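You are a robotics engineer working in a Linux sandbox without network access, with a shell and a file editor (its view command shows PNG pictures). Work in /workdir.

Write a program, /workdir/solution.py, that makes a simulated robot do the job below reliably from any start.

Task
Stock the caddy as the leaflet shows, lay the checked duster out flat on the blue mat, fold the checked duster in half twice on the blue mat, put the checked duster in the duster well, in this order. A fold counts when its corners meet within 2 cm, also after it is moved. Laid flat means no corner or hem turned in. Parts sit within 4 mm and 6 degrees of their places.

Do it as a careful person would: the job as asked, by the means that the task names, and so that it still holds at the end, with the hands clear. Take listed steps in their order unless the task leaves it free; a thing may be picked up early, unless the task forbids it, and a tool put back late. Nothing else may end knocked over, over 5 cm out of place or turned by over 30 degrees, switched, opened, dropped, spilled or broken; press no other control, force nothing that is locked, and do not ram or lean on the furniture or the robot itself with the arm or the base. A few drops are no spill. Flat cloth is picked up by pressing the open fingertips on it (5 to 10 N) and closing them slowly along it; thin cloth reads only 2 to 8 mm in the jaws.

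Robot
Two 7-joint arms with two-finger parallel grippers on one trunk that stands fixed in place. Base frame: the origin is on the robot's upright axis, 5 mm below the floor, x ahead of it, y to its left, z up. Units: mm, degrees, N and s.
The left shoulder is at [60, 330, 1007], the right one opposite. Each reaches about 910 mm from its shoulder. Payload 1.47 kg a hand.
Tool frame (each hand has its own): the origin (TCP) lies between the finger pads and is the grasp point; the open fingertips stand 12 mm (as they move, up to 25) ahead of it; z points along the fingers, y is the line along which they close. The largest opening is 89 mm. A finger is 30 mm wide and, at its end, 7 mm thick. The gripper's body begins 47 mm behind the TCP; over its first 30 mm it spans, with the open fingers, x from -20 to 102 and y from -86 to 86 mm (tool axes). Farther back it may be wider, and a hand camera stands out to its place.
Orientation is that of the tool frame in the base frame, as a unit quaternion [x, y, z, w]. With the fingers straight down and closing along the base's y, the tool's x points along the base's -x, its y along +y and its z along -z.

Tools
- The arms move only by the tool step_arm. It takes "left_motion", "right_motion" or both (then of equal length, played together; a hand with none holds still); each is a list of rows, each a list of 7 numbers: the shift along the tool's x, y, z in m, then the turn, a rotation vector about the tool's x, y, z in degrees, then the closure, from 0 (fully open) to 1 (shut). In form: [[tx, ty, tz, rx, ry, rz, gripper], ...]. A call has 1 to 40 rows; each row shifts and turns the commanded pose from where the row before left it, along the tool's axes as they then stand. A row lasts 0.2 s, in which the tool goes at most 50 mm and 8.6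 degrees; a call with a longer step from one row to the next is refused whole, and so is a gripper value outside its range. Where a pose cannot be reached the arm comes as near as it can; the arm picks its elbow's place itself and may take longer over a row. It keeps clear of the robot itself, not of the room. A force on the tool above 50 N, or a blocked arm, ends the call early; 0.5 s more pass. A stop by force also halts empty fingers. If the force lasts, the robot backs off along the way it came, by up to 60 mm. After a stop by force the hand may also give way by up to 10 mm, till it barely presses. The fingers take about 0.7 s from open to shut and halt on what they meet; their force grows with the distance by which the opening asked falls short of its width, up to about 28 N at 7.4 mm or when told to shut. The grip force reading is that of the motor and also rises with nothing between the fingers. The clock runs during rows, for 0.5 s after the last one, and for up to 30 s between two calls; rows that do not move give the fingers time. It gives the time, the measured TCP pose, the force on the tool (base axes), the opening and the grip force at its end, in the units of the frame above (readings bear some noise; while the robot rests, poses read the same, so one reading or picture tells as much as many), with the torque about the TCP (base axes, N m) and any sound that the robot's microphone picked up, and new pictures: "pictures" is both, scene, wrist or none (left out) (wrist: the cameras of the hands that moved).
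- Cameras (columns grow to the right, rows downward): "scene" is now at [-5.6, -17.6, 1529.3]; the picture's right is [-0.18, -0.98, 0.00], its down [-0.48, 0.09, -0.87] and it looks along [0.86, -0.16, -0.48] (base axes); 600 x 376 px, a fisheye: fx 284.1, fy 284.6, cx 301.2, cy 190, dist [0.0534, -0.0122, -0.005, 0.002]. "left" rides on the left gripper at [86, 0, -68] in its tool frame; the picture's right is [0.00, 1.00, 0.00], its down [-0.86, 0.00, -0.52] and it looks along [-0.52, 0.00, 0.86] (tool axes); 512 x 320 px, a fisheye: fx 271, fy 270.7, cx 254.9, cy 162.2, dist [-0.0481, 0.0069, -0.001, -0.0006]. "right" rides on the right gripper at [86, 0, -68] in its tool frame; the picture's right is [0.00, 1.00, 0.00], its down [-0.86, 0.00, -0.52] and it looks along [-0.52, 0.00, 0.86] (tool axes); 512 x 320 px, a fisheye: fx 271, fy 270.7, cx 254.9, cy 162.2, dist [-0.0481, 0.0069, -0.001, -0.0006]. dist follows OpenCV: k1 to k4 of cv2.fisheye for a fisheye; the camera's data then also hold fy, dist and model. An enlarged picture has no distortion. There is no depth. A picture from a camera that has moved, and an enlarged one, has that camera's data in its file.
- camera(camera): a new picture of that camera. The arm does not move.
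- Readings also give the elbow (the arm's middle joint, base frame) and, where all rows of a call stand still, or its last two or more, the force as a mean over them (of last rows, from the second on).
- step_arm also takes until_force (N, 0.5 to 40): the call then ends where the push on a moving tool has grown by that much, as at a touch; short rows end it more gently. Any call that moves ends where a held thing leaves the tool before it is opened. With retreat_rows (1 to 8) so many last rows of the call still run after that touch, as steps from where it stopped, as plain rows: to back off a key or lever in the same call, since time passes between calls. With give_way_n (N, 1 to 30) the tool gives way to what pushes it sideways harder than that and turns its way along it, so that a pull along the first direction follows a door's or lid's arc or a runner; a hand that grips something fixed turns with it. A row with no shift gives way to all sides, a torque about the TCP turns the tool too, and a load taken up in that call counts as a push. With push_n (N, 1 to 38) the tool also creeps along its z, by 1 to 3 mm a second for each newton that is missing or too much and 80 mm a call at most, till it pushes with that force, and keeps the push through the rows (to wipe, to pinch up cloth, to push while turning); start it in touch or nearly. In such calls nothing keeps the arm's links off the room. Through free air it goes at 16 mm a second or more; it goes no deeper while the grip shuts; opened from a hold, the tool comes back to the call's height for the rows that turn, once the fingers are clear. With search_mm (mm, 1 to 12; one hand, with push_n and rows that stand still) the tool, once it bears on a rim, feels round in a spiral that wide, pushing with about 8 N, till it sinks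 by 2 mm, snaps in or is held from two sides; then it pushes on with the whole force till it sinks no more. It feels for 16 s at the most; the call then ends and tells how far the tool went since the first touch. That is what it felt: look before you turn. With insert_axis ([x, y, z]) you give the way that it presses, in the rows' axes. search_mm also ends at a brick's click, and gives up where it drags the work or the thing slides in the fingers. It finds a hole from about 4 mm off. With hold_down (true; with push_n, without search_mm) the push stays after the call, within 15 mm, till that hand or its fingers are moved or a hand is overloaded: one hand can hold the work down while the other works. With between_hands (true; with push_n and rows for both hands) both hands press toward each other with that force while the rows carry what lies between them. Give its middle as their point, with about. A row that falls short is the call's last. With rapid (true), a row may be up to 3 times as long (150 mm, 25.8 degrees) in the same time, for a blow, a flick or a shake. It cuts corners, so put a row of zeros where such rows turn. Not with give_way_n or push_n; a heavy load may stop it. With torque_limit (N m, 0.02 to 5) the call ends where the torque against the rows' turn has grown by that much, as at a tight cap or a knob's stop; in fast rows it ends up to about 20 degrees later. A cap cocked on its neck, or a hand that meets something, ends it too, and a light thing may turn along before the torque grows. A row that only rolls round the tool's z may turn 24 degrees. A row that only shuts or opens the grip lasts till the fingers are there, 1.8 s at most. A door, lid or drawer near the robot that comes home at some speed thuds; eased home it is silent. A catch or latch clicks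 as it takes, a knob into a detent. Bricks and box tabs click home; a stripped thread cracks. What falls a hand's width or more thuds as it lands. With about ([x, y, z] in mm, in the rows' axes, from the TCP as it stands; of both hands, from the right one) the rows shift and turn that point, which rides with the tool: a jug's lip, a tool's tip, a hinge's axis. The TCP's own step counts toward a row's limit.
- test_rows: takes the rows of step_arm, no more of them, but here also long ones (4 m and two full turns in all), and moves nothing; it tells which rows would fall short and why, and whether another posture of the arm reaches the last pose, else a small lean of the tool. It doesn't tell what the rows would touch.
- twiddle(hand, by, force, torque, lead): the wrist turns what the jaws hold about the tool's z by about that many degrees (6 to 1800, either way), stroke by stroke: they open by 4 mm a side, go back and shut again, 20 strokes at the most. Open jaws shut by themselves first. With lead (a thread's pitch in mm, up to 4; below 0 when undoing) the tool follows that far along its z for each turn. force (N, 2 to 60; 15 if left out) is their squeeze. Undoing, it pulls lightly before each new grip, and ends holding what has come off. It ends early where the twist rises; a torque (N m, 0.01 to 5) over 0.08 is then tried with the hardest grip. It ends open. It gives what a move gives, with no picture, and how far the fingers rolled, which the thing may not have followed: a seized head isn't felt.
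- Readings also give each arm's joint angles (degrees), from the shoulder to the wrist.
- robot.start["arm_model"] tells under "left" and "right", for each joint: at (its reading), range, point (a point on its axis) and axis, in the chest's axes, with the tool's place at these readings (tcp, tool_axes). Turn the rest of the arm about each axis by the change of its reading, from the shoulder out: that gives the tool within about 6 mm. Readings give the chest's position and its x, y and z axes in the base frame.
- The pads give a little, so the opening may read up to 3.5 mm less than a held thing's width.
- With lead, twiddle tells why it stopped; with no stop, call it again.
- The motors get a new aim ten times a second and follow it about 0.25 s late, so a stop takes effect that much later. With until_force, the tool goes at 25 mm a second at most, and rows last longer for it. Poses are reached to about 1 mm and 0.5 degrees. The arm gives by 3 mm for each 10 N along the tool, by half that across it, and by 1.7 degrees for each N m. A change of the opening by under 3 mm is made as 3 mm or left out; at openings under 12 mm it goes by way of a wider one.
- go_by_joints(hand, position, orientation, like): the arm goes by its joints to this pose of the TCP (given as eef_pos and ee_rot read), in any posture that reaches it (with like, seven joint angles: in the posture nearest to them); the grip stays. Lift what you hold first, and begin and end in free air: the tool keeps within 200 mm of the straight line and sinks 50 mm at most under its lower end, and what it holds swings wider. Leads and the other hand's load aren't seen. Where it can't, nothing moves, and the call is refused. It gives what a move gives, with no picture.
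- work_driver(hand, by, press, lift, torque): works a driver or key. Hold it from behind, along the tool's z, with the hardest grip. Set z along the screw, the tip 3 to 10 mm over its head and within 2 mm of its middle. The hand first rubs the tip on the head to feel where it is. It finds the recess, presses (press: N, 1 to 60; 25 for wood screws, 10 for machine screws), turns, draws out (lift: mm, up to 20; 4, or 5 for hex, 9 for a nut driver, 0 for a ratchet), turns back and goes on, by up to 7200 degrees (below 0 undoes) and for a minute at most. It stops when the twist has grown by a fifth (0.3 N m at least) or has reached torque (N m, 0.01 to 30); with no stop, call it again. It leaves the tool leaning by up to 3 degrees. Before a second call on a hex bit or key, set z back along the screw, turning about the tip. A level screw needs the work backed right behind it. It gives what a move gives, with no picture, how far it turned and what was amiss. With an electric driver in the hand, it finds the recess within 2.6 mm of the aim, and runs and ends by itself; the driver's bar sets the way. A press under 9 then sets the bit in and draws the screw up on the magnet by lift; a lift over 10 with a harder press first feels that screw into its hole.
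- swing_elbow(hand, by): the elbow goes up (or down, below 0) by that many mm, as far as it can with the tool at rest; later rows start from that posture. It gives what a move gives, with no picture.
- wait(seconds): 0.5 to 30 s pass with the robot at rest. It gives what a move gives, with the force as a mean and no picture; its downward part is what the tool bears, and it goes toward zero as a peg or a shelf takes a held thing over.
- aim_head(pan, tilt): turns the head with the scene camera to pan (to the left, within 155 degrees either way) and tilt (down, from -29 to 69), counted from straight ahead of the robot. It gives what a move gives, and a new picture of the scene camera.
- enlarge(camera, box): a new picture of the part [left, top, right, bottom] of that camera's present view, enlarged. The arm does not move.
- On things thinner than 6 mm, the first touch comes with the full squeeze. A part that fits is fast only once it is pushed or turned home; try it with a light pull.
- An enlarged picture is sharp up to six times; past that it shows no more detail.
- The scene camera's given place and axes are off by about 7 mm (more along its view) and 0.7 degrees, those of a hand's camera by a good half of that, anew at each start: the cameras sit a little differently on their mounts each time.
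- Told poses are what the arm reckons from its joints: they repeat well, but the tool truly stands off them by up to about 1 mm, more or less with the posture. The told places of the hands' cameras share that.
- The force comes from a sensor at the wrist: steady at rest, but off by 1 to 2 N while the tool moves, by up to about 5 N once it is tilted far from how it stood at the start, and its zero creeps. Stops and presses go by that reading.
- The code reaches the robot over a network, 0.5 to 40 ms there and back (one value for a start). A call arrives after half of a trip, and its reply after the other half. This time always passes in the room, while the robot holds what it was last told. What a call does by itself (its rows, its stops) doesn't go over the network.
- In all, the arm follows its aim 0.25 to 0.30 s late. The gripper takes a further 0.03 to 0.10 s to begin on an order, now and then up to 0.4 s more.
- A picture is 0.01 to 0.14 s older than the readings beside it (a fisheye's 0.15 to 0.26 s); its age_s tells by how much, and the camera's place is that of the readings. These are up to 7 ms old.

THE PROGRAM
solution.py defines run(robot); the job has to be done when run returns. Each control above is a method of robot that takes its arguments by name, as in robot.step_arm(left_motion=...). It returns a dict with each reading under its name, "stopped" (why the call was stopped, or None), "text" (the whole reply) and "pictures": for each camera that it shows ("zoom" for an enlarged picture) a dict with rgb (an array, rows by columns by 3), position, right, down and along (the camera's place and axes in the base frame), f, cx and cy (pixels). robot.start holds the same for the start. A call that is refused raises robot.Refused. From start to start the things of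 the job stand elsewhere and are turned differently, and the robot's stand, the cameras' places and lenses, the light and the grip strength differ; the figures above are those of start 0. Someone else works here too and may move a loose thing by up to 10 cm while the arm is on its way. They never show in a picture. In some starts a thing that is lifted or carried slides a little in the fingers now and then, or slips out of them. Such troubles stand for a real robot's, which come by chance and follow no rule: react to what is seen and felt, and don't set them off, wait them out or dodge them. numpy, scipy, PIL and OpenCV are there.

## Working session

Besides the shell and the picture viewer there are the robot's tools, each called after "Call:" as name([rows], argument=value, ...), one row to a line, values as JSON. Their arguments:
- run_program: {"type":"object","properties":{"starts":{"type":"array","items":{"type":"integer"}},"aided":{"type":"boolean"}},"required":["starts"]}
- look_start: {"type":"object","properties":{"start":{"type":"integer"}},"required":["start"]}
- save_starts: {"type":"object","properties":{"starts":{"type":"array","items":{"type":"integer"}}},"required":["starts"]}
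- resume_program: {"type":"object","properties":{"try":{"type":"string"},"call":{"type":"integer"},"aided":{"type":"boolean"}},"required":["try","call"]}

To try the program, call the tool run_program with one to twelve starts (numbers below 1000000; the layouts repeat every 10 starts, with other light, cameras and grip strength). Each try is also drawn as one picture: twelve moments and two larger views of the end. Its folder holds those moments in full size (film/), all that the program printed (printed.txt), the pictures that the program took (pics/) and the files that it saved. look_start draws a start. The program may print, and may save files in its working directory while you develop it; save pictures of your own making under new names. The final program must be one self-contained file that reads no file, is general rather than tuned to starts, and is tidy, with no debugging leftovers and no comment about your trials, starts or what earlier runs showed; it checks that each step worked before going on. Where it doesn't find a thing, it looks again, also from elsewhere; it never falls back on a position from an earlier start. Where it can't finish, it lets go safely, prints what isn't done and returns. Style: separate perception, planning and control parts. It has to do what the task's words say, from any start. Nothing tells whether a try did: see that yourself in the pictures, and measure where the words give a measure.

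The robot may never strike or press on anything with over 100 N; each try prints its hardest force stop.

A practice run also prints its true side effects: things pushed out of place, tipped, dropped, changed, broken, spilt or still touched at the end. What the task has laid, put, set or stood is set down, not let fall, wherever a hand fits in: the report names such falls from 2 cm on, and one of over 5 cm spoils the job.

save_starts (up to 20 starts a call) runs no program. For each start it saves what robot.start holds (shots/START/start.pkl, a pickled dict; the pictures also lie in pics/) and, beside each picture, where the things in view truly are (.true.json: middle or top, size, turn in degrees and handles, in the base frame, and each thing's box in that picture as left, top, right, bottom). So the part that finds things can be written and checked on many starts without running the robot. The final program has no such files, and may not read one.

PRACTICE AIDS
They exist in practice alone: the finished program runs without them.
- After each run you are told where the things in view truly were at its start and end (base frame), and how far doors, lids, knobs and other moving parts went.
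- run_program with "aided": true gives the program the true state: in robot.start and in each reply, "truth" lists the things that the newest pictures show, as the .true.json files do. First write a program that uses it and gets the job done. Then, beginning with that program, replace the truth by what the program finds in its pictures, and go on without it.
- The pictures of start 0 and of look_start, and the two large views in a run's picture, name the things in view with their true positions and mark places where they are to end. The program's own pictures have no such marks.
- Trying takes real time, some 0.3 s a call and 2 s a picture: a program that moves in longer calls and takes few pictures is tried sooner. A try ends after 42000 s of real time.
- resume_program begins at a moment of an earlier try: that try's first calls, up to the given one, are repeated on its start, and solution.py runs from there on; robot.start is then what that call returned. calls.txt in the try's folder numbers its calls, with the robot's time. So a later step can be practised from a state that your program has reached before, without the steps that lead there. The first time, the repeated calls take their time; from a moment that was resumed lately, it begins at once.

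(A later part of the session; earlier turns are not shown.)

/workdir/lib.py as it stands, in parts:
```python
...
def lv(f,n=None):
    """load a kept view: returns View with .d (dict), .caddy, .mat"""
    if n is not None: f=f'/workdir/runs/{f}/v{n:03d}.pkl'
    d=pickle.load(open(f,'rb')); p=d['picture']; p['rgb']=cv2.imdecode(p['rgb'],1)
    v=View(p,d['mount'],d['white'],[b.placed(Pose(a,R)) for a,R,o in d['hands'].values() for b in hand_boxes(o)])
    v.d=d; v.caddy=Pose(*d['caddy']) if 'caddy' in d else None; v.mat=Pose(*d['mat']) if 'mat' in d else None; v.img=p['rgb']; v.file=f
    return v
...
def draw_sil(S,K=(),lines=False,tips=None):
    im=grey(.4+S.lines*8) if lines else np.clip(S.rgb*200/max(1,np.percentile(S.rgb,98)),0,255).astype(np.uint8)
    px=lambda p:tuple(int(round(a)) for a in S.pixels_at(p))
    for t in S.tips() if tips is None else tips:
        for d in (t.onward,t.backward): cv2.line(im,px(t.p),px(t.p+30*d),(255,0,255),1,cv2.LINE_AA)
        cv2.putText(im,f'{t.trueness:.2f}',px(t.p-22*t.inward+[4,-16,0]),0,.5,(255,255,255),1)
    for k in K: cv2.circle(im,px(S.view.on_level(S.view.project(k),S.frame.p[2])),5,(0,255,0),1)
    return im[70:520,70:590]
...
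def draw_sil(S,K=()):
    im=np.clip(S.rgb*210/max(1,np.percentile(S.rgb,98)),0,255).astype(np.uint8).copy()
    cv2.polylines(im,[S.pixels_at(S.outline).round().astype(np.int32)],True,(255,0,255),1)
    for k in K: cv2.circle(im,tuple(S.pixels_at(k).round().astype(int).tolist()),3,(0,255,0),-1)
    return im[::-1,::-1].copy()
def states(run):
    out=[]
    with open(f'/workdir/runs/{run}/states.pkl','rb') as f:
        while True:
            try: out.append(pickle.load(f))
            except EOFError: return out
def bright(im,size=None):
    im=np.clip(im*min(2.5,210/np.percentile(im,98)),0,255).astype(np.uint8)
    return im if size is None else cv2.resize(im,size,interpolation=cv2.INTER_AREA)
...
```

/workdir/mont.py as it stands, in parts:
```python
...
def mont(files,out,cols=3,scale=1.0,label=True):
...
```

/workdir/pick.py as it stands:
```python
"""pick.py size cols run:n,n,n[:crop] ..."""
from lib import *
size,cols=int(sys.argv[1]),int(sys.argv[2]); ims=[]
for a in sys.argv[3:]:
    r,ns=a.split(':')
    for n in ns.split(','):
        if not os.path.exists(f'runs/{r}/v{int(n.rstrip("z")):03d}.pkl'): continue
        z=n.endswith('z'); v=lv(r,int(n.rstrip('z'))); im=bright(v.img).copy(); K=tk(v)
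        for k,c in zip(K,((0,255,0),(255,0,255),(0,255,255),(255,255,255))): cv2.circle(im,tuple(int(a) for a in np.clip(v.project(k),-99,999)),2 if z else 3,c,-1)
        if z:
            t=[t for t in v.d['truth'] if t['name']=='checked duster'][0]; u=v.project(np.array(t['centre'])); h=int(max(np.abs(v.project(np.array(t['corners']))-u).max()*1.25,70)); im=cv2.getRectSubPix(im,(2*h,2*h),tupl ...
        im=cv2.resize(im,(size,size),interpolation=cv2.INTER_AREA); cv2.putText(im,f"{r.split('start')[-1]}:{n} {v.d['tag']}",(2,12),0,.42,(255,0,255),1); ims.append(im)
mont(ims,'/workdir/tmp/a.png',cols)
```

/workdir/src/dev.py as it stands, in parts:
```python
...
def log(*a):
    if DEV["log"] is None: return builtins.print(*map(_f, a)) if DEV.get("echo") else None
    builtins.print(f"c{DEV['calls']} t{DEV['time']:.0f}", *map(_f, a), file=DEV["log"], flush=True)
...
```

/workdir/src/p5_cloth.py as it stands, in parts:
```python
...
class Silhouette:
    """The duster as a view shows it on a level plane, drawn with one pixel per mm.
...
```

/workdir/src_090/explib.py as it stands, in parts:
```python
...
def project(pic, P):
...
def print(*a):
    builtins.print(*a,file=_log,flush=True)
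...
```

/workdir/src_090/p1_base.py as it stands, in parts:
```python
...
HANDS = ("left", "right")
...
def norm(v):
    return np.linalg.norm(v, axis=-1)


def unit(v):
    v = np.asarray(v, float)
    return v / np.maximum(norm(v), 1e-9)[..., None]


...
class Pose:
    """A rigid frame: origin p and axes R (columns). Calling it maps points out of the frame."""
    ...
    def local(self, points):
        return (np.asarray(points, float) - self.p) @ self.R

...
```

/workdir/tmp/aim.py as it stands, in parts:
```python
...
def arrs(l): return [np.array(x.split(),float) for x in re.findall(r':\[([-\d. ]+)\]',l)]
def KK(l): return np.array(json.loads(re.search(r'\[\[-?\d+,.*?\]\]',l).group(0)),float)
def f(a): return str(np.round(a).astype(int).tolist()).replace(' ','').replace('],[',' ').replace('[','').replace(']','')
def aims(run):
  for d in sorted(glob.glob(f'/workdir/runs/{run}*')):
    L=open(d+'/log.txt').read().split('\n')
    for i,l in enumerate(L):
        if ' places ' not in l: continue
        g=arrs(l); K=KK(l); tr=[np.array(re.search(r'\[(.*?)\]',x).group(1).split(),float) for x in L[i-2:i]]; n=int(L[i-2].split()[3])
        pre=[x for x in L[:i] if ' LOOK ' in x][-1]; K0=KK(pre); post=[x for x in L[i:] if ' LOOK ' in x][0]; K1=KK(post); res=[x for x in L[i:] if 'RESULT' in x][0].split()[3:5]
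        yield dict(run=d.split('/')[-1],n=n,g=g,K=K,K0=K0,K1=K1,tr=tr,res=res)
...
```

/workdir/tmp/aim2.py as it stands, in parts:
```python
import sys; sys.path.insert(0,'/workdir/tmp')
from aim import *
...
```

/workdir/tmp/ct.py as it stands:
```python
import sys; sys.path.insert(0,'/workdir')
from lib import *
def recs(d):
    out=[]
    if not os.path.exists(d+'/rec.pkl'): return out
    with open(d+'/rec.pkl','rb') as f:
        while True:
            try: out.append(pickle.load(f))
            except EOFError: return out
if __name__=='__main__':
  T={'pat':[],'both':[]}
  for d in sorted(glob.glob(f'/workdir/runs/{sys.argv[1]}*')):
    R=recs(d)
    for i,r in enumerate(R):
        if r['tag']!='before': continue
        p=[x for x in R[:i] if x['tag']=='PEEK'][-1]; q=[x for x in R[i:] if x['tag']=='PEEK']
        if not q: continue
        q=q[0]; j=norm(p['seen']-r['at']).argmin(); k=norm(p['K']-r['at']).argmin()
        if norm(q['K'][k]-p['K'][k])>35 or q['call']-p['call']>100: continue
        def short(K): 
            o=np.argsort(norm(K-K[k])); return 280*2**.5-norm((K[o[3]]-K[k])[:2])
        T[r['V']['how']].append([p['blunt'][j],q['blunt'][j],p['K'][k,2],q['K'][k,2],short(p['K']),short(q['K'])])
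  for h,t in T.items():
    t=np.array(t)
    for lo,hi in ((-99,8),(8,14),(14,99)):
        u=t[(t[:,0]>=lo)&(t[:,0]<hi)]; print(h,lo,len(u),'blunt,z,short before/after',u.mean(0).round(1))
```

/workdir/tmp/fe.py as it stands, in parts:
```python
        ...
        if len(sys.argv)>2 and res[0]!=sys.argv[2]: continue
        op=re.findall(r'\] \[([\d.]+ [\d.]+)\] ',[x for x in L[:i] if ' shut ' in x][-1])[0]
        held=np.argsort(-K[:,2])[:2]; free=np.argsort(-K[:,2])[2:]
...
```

```bash
cd /workdir; cat > tmp/sf.py <<'E'
import sys; sys.path.insert(0,'/workdir/tmp')
from ct import *
def f(a): return str(np.round(a).astype(int).tolist()).replace(' ','').replace('],[',' ').replace('[','').replace(']','')
def folds(run,tag):
  for d in sorted(glob.glob(f'/workdir/runs/{run}*')):
    for r in recs(d):
        if r['tag']!=tag: continue
        F=r['F']; K1=F['K1']; o=np.argsort(-K1[:,2]); held,free=o[:2],o[2:]
        if tag=='F1': held=held[np.argsort(-K1[held,1])]; free=free[np.argsort(-K1[free,1])]; s=[0,1]
        else: s=[0,0]
        yield d,r,F,held,free,s
if __name__=='__main__':
 for tag in ('F1','F2'):
  for d,r,F,held,free,s in folds(sys.argv[1],tag):
        A=lambda k: np.array([F[k][h] for h in HANDS])[s]
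        print(d[-2:],tag,F['n0'],F['op'],'held0',f(F['K0'][held]-A('held')),'|injaw',f(F['K1'][held]-np.array(F['tips'])[s]),'|free-aim',f(F['K2'][free]-A('near')),'|moved',f((r['K']-F['K2'])[free,:2]),'|ERR',f(r['K'][held]-r['K'][free]))
E
python3 tmp/sf.py 094; grep -h " shut " runs/094*/log.txt | grep -oE '\] \[[0-9.]+ [0-9.]+\]' | tr -d '\n]'; echo; grep -B8 -m1 "passed its limit" runs/094_start81/log.txt | cut -c1-200
```

```text
80 F1 114 [2.0, 2.0] held0 -3,-3,8 -1,8,3 |injaw -1,26,14 0,-20,12 |free-aim -12,0,2 -20,-11,1 |moved 2,1 1,2 |ERR 4,11,-1 20,7,1
81 F1 145 [1.7, 2.7] held0 4,-6,-7 16,9,-27 |injaw 2,23,10 12,-15,-4 |free-aim -5,-5,11 -1,-2,13 |moved 2,1 2,3 |ERR -2,1,3 -8,4,4
82 F1 85 [2.0, 2.0] held0 14,-1,-12 -1,12,-12 |injaw 10,33,9 -5,-16,14 |free-aim -8,7,5 -13,-6,9 |moved 6,4 2,-1 |ERR -4,1,11 19,8,3
82 F1 141 [2.4, 2.0] held0 5,-10,17 3,3,-7 |injaw 13,4,-8 4,-28,13 |free-aim -5,8,8 -11,-7,8 |moved 4,1 5,1 |ERR -13,-26,-6 3,-5,1
83 F1 88 [1.9, 1.9] held0 9,-1,-9 11,7,-15 |injaw 5,28,11 8,-21,4 |free-aim -10,0,1 -19,-19,9 |moved 1,0 0,0 |ERR 3,13,13 11,17,9
83 F1 122 [1.6, 1.9] held0 1,-6,-2 -2,6,-2 |injaw 1,21,11 -3,-20,15 |free-aim -19,-4,1 -9,0,16 |moved 14,3 -1,2 |ERR 2,1,2 17,-8,-1
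84 F1 93 [1.9, 1.9] held0 1,-8,11 -4,11,-9 |injaw 9,20,4 -6,-12,13 |free-aim -19,14,2 -10,2,14 |moved 4,2 1,-4 |ERR 6,-7,-1 16,-5,1
85 F1 86 [2.0, 1.5] held0 2,-2,14 10,2,-9 |injaw 12,22,2 5,-28,10 |free-aim -15,12,7 -18,-11,18 |moved 8,2 6,-1 |ERR -5,-3,3 5,-4,8
86 F1 73 [2.0, 1.6] held0 6,-3,-17 3,-1,-8 |injaw 1,20,10 2,-27,13 |free-aim -4,-1,9 -10,-2,8 |moved 4,0 1,-1 |ERR -3,3,2 3,-3,3
87 F1 96 [1.7, 2.4] held0 9,-5,-6 1,2,-1 |injaw 4,23,9 2,-25,13 |free-aim -21,-9,2 -12,-1,2 |moved 3,-3 4,-2 |ERR 16,7,9 2,3,0
88 F1 95 [1.9, 1.9] held0 13,2,-17 4,10,-13 |injaw 11,20,1 -2,-16,11 |free-aim -9,-1,6 -12,-1,7 |moved 2,1 1,0 |ERR -3,-8,8 13,6,4
88 F1 166 [1.9, 1.9] held0 13,1,-10 7,2,-7 |injaw 9,33,10 5,-27,12 |free-aim -6,-7,14 -10,-13,15 |moved 6,2 3,-2 |ERR -11,17,6 5,9,2
89 F1 85 [2.1, 2.1] held0 10,7,-4 -19,15,-5 |injaw 12,40,11 -14,-9,19 |free-aim -2,3,1 -10,-2,14 |moved 1,0 1,-1 |ERR -10,5,9 28,21,-13
89 F1 150 [2.8, 2.1] held0 -18,-13,25 -4,16,-14 |injaw -12,-1,11 -7,-14,14 |free-aim -10,-2,15 -14,-15,13 |moved 4,3 0,0 |ERR 13,-14,-8 22,14,-3
82 F2 93 [2.8, 3.2] held0 -5,-6,10 0,-1,0 |injaw -1,24,16 1,27,13 |free-aim -10,4,8 -3,-16,6 |moved 8,-6 6,-4 |ERR 11,4,-3 4,21,3
82 F2 149 [2.8, 2.4] held0 -3,-2,5 25,-14,4 |injaw 0,26,16 20,18,-15 |free-aim -6,1,3 -11,-1,2 |moved -1,1 0,2 |ERR 2,-3,2 -54,-63,2
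84 F2 101 [3.1, 2.9] held0 4,-13,-6 12,-6,-9 |injaw 11,39,4 14,46,-8 |free-aim -23,21,12 -28,4,11 |moved 2,0 0,-1 |ERR 11,5,7 13,27,12
85 F2 94 [4.0, 2.4] held0 2,-12,0 6,-18,2 |injaw -3,4,3 3,5,0 |free-aim -15,7,21 -17,3,14 |moved 3,2 4,3 |ERR 10,-18,6 2,-14,9
86 F2 81 [3.2, 2.4] held0 2,-2,4 6,1,-5 |injaw 3,26,13 3,27,12 |free-aim -5,2,7 -8,-1,5 |moved 1,1 1,1 |ERR 6,-1,-1 9,2,3
87 F2 104 [3.7, 3.7] held0 4,-4,9 14,-18,-7 |injaw 7,33,13 9,15,-1 |free-aim -11,-2,2 -13,2,2 |moved -1,7 -2,9 |ERR 5,15,2 10,-16,13
88 F2 103 [3.5, 2.9] held0 2,-4,-5 3,-9,7 |injaw 4,33,14 14,30,6 |free-aim -12,-2,10 -5,-17,6 |moved 2,0 2,1 |ERR 5,15,2 -4,38,-2
89 F2 93 [2.8, 2.4] held0 -2,3,-2 -7,-6,9 |injaw 2,33,17 -1,24,16 |free-aim 11,-27,14 -8,2,1 |moved 5,-1 13,-7 |ERR -17,51,-6 -1,21,1
89 F2 158 [2.1, 2.1] held0 3,-13,9 20,-2,2 |injaw 16,30,-13 27,34,-17 |free-aim 1,-15,12 -17,6,7 |moved 12,-8 10,-9 |ERR -31,12,-5 0,-62,12
 [2.00 2.00 [2.30 2.00 [1.70 2.70 [2.00 2.00 [2.80 3.20 [4.40 80.00 [2.40 2.00 [2.80 2.40 [4.40 79.60 [1.90 1.90 [2.40 0.00 [2.40 0.00 [1.60 1.90 [2.90 0.00 [2.90 0.00 [1.90 1.90 [3.10 2.90 [2.40 79.60 [2.40 79.60 [2.00 1.50 [9.70 2.40 [4.00 2.40 [0.00 79.60 [0.00 79.60 [2.00 1.60 [3.20 2.40 [4.40 79.60 [1.70 2.40 [3.70 3.70 [1.70 79.90 [0.00 79.90 [1.90 1.90 [3.50 2.90 [3.50 79.70 [2.90 79.70 [1.90 1.90 [2.90 0.00 [2.90 0.00 [2.10 2.10 [2.80 2.40 [3.50 80.50 [2.40 80.50 [2.80 2.10 [2.10 10.50 [2.10 2.10 [0.00 79.40 [0.00 79.40
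c410 t792    patted 109 [[140,-70,14],[-135,-117,1],[-165,165,1],[117,198,10]] open 0.96 top 14
c412 t796 LOOK 110 share 1.02 [282 285 298 289] rag 5 | [[140,-70,14],[-135,-117,1],[-165,165,1],[117,198,10]] open 0.96 top 14
c420 t808 peek 114 [[[-136. -116.] -3] [[142. -66.] 14] [[116. 191.] 16] [[-164.  168.] 8]]
c420 t808 misfit 2.42 21.77
c420 t808 FLAT
c426 t821 slid [[left 0.00 [ 0.6 -0.3  2. ]] [right 0.00 [-0.3  0.4  3.5]]]
c430 t828 LOOK 115 share 0.95 [262 288 278 288] rag 3 | [[46,-113,14],[-207,-112,-23],[-221,166,-6],[62,159,10]] open 0.95 top 14
c430 t828 slid off [[ 1.6 -2.1  0. ] [0.5 1.  0. ]]
c432 t835    STOPPED: stopped in row 18 (left hand): the force on the tool passed its limit at 50 N (the readings are from after the stop); the commanded pose is now the me [[-1.4 -0.6  0.2] [ 0.6 -0.
```

```bash
cd /workdir && python3 pick.py 250 6 094_start80:114,115,116,117,118,119 094_start83:88,89,90,91,92,93 094_start83:94z,95z,96,97,98,99 094_start89:85,86,87,88,89,90 094_start84:101,102,103,104,105,107z; python3 - <<'E'
from lib import *
v=lv('094_start81',115); M=v.mat; print(M.local(v.caddy.p), v.caddy.yaw-M.yaw)
for s in states('094_start81'):
    if 431<=s['call']<=432: print(s['call'],M.local(np.array(s['left_eef_pos'])),M.local(np.array(s['right_eef_pos'])),s['left_joint angles'])
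E
grep -n "TABLE_EDGE" src/p2_models.py
```

```text
[ 30.15 428.89  15.99] 0.4585435051587936
431 [-225.07  223.07  199.11] [-224.13 -165.13  201.01] [9.5, 5.7, 17.0, 130.2, 80.6, 45.5, -32.6]
432 [-224.28  166.98    2.31] [-222.83 -101.51    3.31] [16.4, 38.6, 18.8, 118.3, 105.8, 33.8, -65.6]
30:MAT_SIZE, TABLE_EDGE = vec(380, 480), -205
```

View /workdir/tmp/a.png

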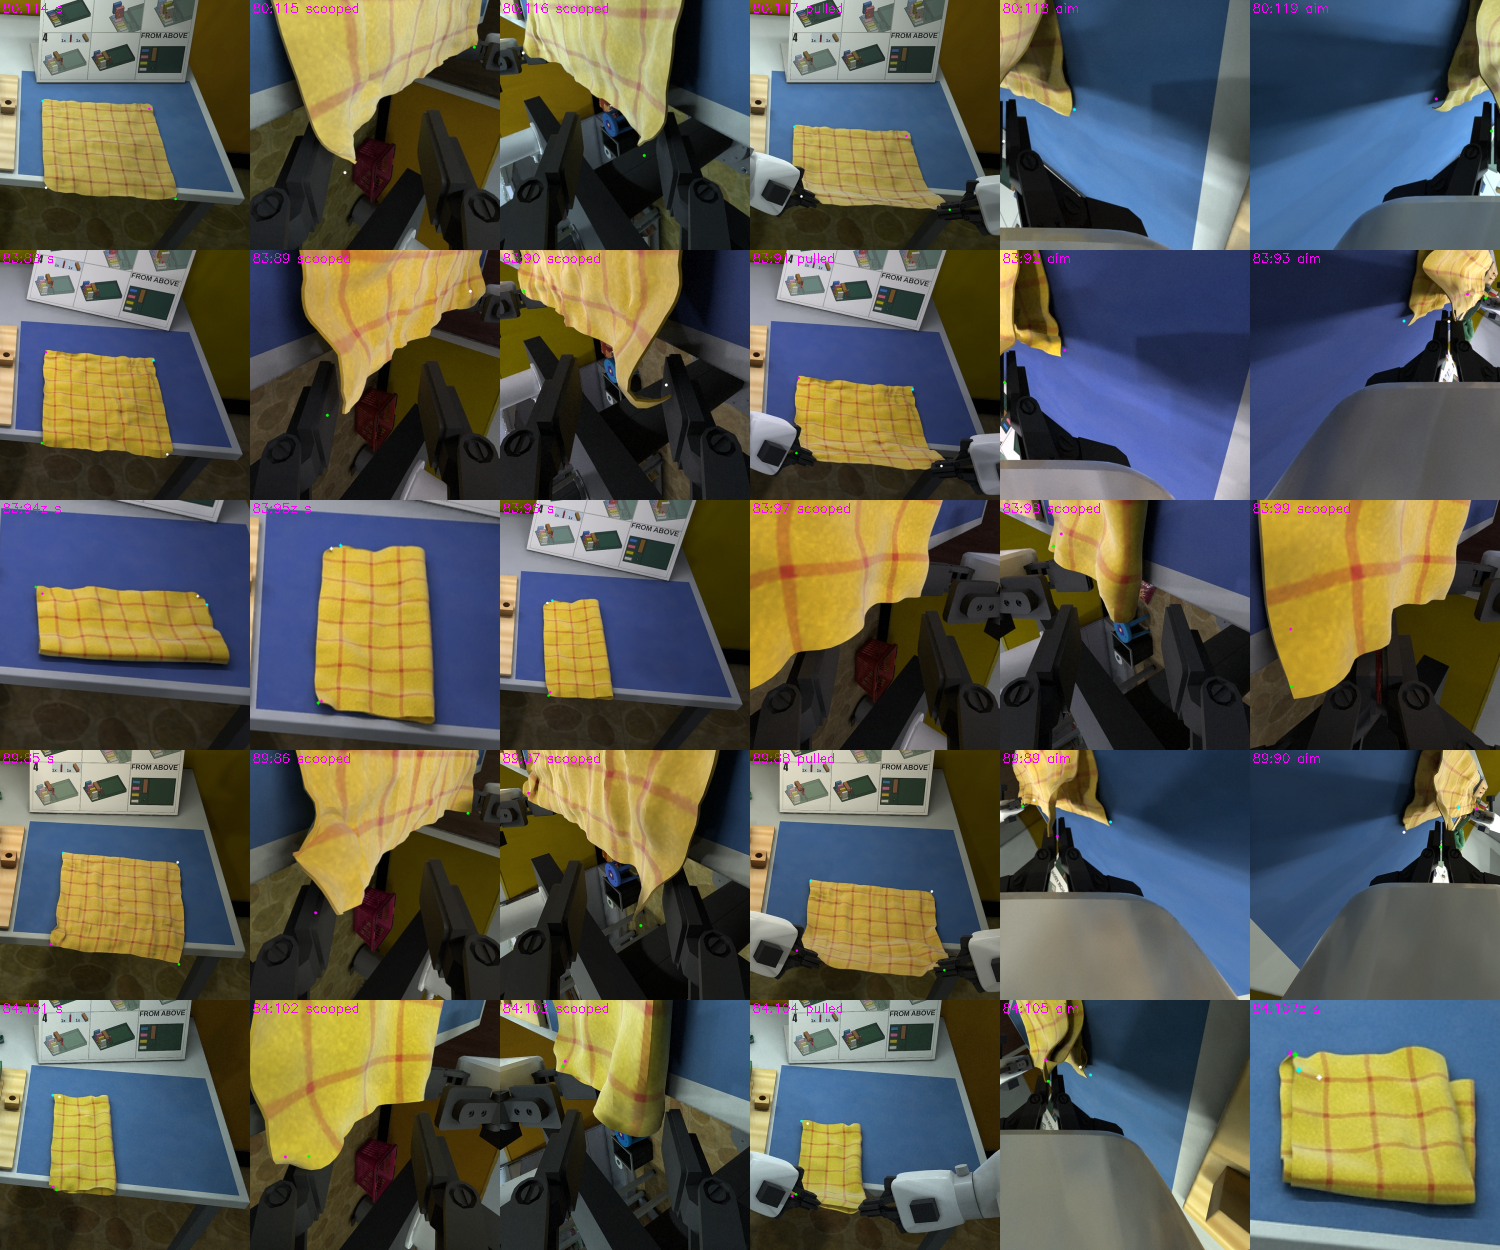

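```bash
cd /workdir && cat > tmp/hist.py <<'E'
import sys; sys.path.insert(0,'/workdir/tmp')
from sf import *
ims=[]
for d in sorted(glob.glob(f'/workdir/runs/{sys.argv[1]}*')):
    L=[l.split() for l in open(d+'/log.txt') if l.startswith('c')]; W=[(int(l[0][1:]),'W'+l[3][:3]) for l in L if len(l)>3 and l[2]=='width']
    R=recs(d); end=[r['call'] for r in R if r['tag']=='FLAT']+[9999]; ev=[w for w in W if w[0]<end[0]]
    for r in R:
        if r['tag']=='PEEK' and r['call']<=end[0]:
            q=r['quad']; K=r['K'][[norm(r['K']-c).argmin() for c in q]]; inw=unit(q.mean(0)-q)
            ideal=q.mean(0)-inw*198
            ev.append((r['call'],'('+' '.join(f"{a:.0f}^{z:.0f}" for a,z in zip(norm((K-ideal)[:,:2]),K[:,2]))+')'))
    print(d[-2:],' '.join(e[1] for e in sorted(ev)))
    for r in R:
        if r['tag']=='FLAT':
            for k in range(4):
                v=lv(d.split('/')[-1],r['n']-3+k); q=r['quad']; c=q[k]+25*unit(q.mean(0)-q[k])
                S=Silhouette(v,v.mat*Pose(c),(45,45)); im=cv2.resize(draw_sil(S,v.mat(r['K'])),(125,125)); cv2.putText(im,f"{d[-2:]}.{k}",(2,12),0,.42,(255,255,255),1); ims.append(im)
            break
mont(ims,'/workdir/tmp/a.png',12)
E
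python3 tmp/hist.py 090;  python3 tmp/hist.py 094
```

```text
70 W289 W216 W257 (10^-1 11^5 6^10 11^-1) (10^-1 9^2 1^8 11^-1)
71 W278 W236 W273 (3^2 8^11 6^14 4^2) (3^2 2^11 7^12 2^2)
72 W245 W245 W289 (7^1 19^19 6^10 8^1) (7^1 4^5 6^10 9^1)
73 W254 W223 W235 W282 (8^1 15^19 10^11 2^10) (8^1 7^15 10^11 2^7)
74 W210 W230 W267 (13^0 11^7 4^8 3^15) (13^0 10^7 2^4 6^12)
75 W199 W299 W265 (5^1 25^15 16^8 6^2) (5^1 12^13 14^1 6^2) (5^1 9^10 14^1 6^2) W280 (6^11 10^10 15^15 5^1) (5^11 10^10 15^15 5^1) (4^11 5^11 6^17 5^1) (4^12 5^11 6^17 5^1) (5^10 4^12 5^17 6^1) (4^11 4^12 5^17 6^1)
76 W229 W211 W266 (7^1 24^11 11^8 7^1) (7^1 12^14 10^8 7^1) (7^1 9^14 10^8 7^1)
77 W262 W273 W264 W274 (4^-0 10^8 5^8 4^13) (4^-0 8^8 5^5 0^10) (4^-0 8^8 5^5 1^9)
78 W291 W182 W256 (7^0 6^4 9^9 7^1) (7^0 5^2 5^8 7^1)
79 W248 W270 (5^6 20^19 14^9 14^1) (8^3 2^13 1^14 14^1)
80 W179 W263 (10^5 6^3 30^18 10^11) (11^5 6^3 21^19 8^13) (11^5 6^3 21^19 7^12) W199 W181 W206 W257 W250 W273 (7^10 7^1 2^7 5^17) (6^7 5^1 2^2 8^10)
81 W254 W257 (12^1 20^9 19^12 7^7) (13^1 7^4 12^11 9^7) (13^1 6^7 11^10 9^7) (13^1 5^7 11^10 9^7) W258 W271 (17^1 16^14 14^9 7^2) (15^1 17^14 7^10 6^1) (16^1 16^14 8^10 6^1)
82 W245 W259 W243 W288 (13^2 14^8 6^7 10^2) (13^2 4^9 12^5 10^2)
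83 W243 W276 W209 W269 W282 (1^1 22^20 3^1 7^1) (1^1 6^10 2^1 6^1)
84 W196 W262 W243 W192 W280 W252 (11^3 22^13 10^3 10^13) (12^3 15^14 8^3 10^10) (12^3 15^14 9^2 4^17)
85 W204 W375 W269 W253 W258 (4^2 20^11 6^9 9^12) (6^2 10^18 4^7 6^17) (6^2 6^18 4^7 6^17)
86 W195 W290 (10^1 7^9 1^9 10^1) (11^1 2^8 1^10 9^1)
87 W216 W228 W240 W244 W234 W196 W284 (10^8 8^2 19^2 3^2) (1^8 7^2 14^2 4^2)
88 W373 W284 (8^1 16^12 2^7 9^2) (8^1 10^8 6^13 9^2) (8^1 8^7 6^13 9^2) W270 (9^1 12^9 16^13 10^1) (10^1 8^7 6^5 11^1)
89 W238 W229 W293 (23^15 18^11 5^8 11^1) (24^14 7^14 8^1 12^2)
```

View /workdir/tmp/a.png

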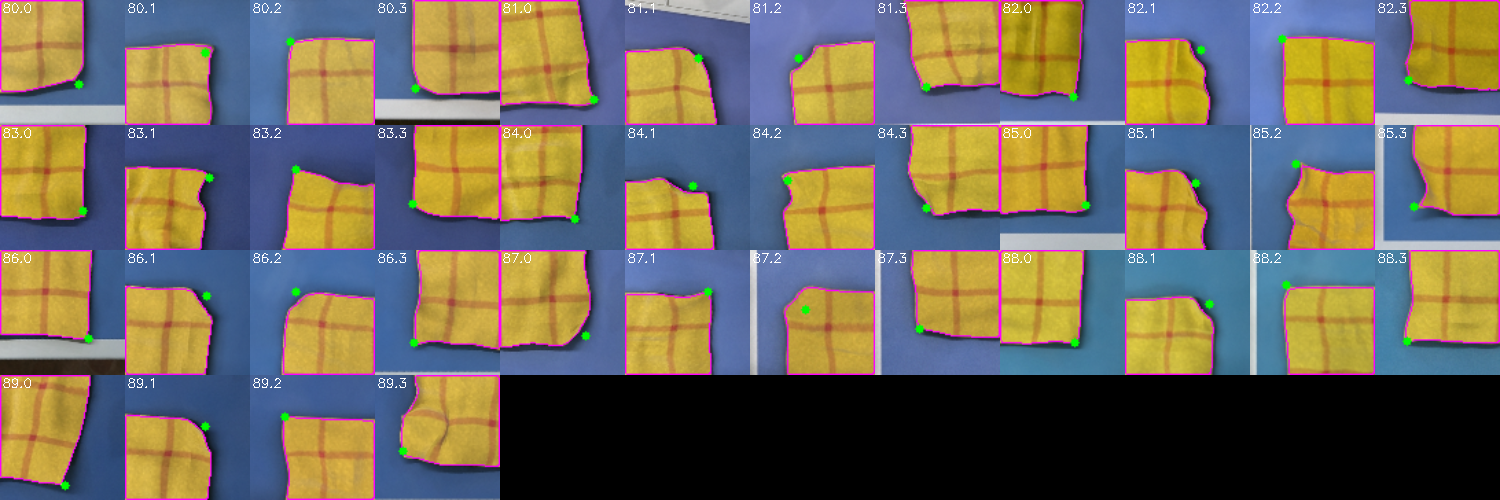

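```bash
cd /workdir && cat > tmp/sc.py <<'E'
import sys; sys.path.insert(0,'/workdir/tmp')
from sf import *
import re,json
def KK(l): return np.array(json.loads(re.search(r'\[\[-?\d+,.*?\]\]',l).group(0)),float)
ims=[]
for d in sorted(glob.glob(f'/workdir/runs/{sys.argv[1]}*')):
    L=open(d+'/log.txt').read().split('\n')
    for i,l in enumerate(L):
        if ' scooped [' not in l: continue
        j=max(k for k in range(i) if ' LOOK ' in L[k])
        if any(' scooped ' in x for x in L[j:i]): continue
        n=int(re.search(r'scooped \[(\d+)',l).group(1)); K0,K=KK(L[j]),KK(l); sh=[x for x in L[i:] if ' shut ' in x][0]
        tip=np.array(re.search(r'\[\[(.*?)\]',sh).group(1).split(),float); op=re.findall(r'\] \[([\d.]+ [\d.]+)\] ',sh)[0]
        share=float(L[j].split()[5]); 
        if share>.7: continue
        h=K0[:,0]<-150; tip[2]=0
        print(d[-2:],n,op,'before',f(K0[h]-tip),'| scooped',f(K[h]-tip))
        for m in (n-1,n,n+1)[:3 if share>.35 else 2]:
            v=lv(d.split('/')[-1],m); im=bright(v.img).copy()
            for k in tk(v): cv2.circle(im,tuple(int(a) for a in np.clip(v.project(k),-99,999)),1 if m<n else 5,(0,255,0),-1)
            if m<n: im=cv2.getRectSubPix(im,(190,190),tuple(map(float,v.project(v.mat(tip+[40,-45,0])))))
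            im=cv2.resize(im,(165,165),interpolation=cv2.INTER_AREA); cv2.putText(im,f"{d[-2:]}:{m}",(2,12),0,.42,(255,0,255),1); ims.append(im)
mont(ims,'/workdir/tmp/a.png',9)
E
python3 tmp/sc.py 094
```

```text
80 123 2.30 2.00 before 5,22,-7 -5,24,-10 | scooped 16,42,22 5,45,27
82 94 2.80 3.20 before -1,28,0 -6,23,10 | scooped 3,23,23 1,16,29
82 102 4.40 80.00 before 4,28,6 25,22,4 6,17,4 3,30,0 | scooped -2,6,18 26,20,9 9,15,17 8,30,26
82 150 2.80 2.40 before 24,13,4 -4,26,5 | scooped 27,8,7 0,19,25
82 158 4.40 79.60 before 0,21,-1 62,-38,4 3,25,0 2,17,-1 | scooped 0,18,18 62,-38,4 2,22,20 3,14,14
83 97 2.40 0.00 before -6,21,5 8,16,-3 | scooped 17,59,9 28,51,1
83 131 2.90 0.00 before 6,31,-11 0,33,-4 | scooped 15,56,15 9,50,21
84 102 3.10 2.90 before 3,16,-6 11,23,-9 | scooped 11,32,17 13,39,12
84 110 2.40 79.60 before 11,19,9 6,14,14 16,9,2 33,0,3 | scooped 5,8,17 8,10,24 16,9,6 34,0,5
85 95 9.70 2.40 before 5,9,2 1,14,0 | scooped 8,-2,12 3,8,10
85 105 0.00 79.60 before -3,14,8 13,15,17 12,22,21 1,14,5 | scooped 0,-26,10 11,-14,20 11,-14,22 3,-24,8
86 82 3.20 2.40 before 1,25,4 5,28,-5 | scooped 4,19,24 7,23,21
86 90 4.40 79.60 before -1,18,-7 1,26,-6 0,25,-3 3,16,-7 | scooped -3,15,16 2,24,19 -1,22,20 1,14,13
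87 105 3.70 3.70 before 4,25,9 14,12,-7 | scooped 7,25,24 14,11,8
87 113 1.70 79.90 before 1,22,4 25,21,14 16,15,2 8,12,1 | scooped -5,-12,4 15,-4,14 10,-8,1 4,-13,0
88 104 3.50 2.90 before 1,24,-5 2,18,7 | scooped 8,28,25 17,22,27
88 112 3.50 79.70 before 20,22,2 36,27,3 8,27,-2 8,24,-13 | scooped 22,21,9 36,27,5 12,20,29 8,20,18
88 175 2.90 0.00 before 12,35,-1 -8,22,-3 | scooped 24,45,19 9,34,31
89 94 2.80 2.40 before -8,21,9 -3,30,-2 | scooped -2,15,26 4,29,24
89 102 3.50 80.50 before 28,14,1 7,15,-3 -3,11,2 50,22,12 | scooped 28,14,1 7,15,13 -7,1,12 50,22,12
89 159 2.10 10.50 before 20,27,2 3,15,9 | scooped 25,20,2 14,9,14
89 169 0.00 79.40 before 15,21,8 -6,2,3 51,-1,13 -2,-13,3 | scooped 9,-6,8 -7,-29,6 48,-21,13 -2,-42,4
```

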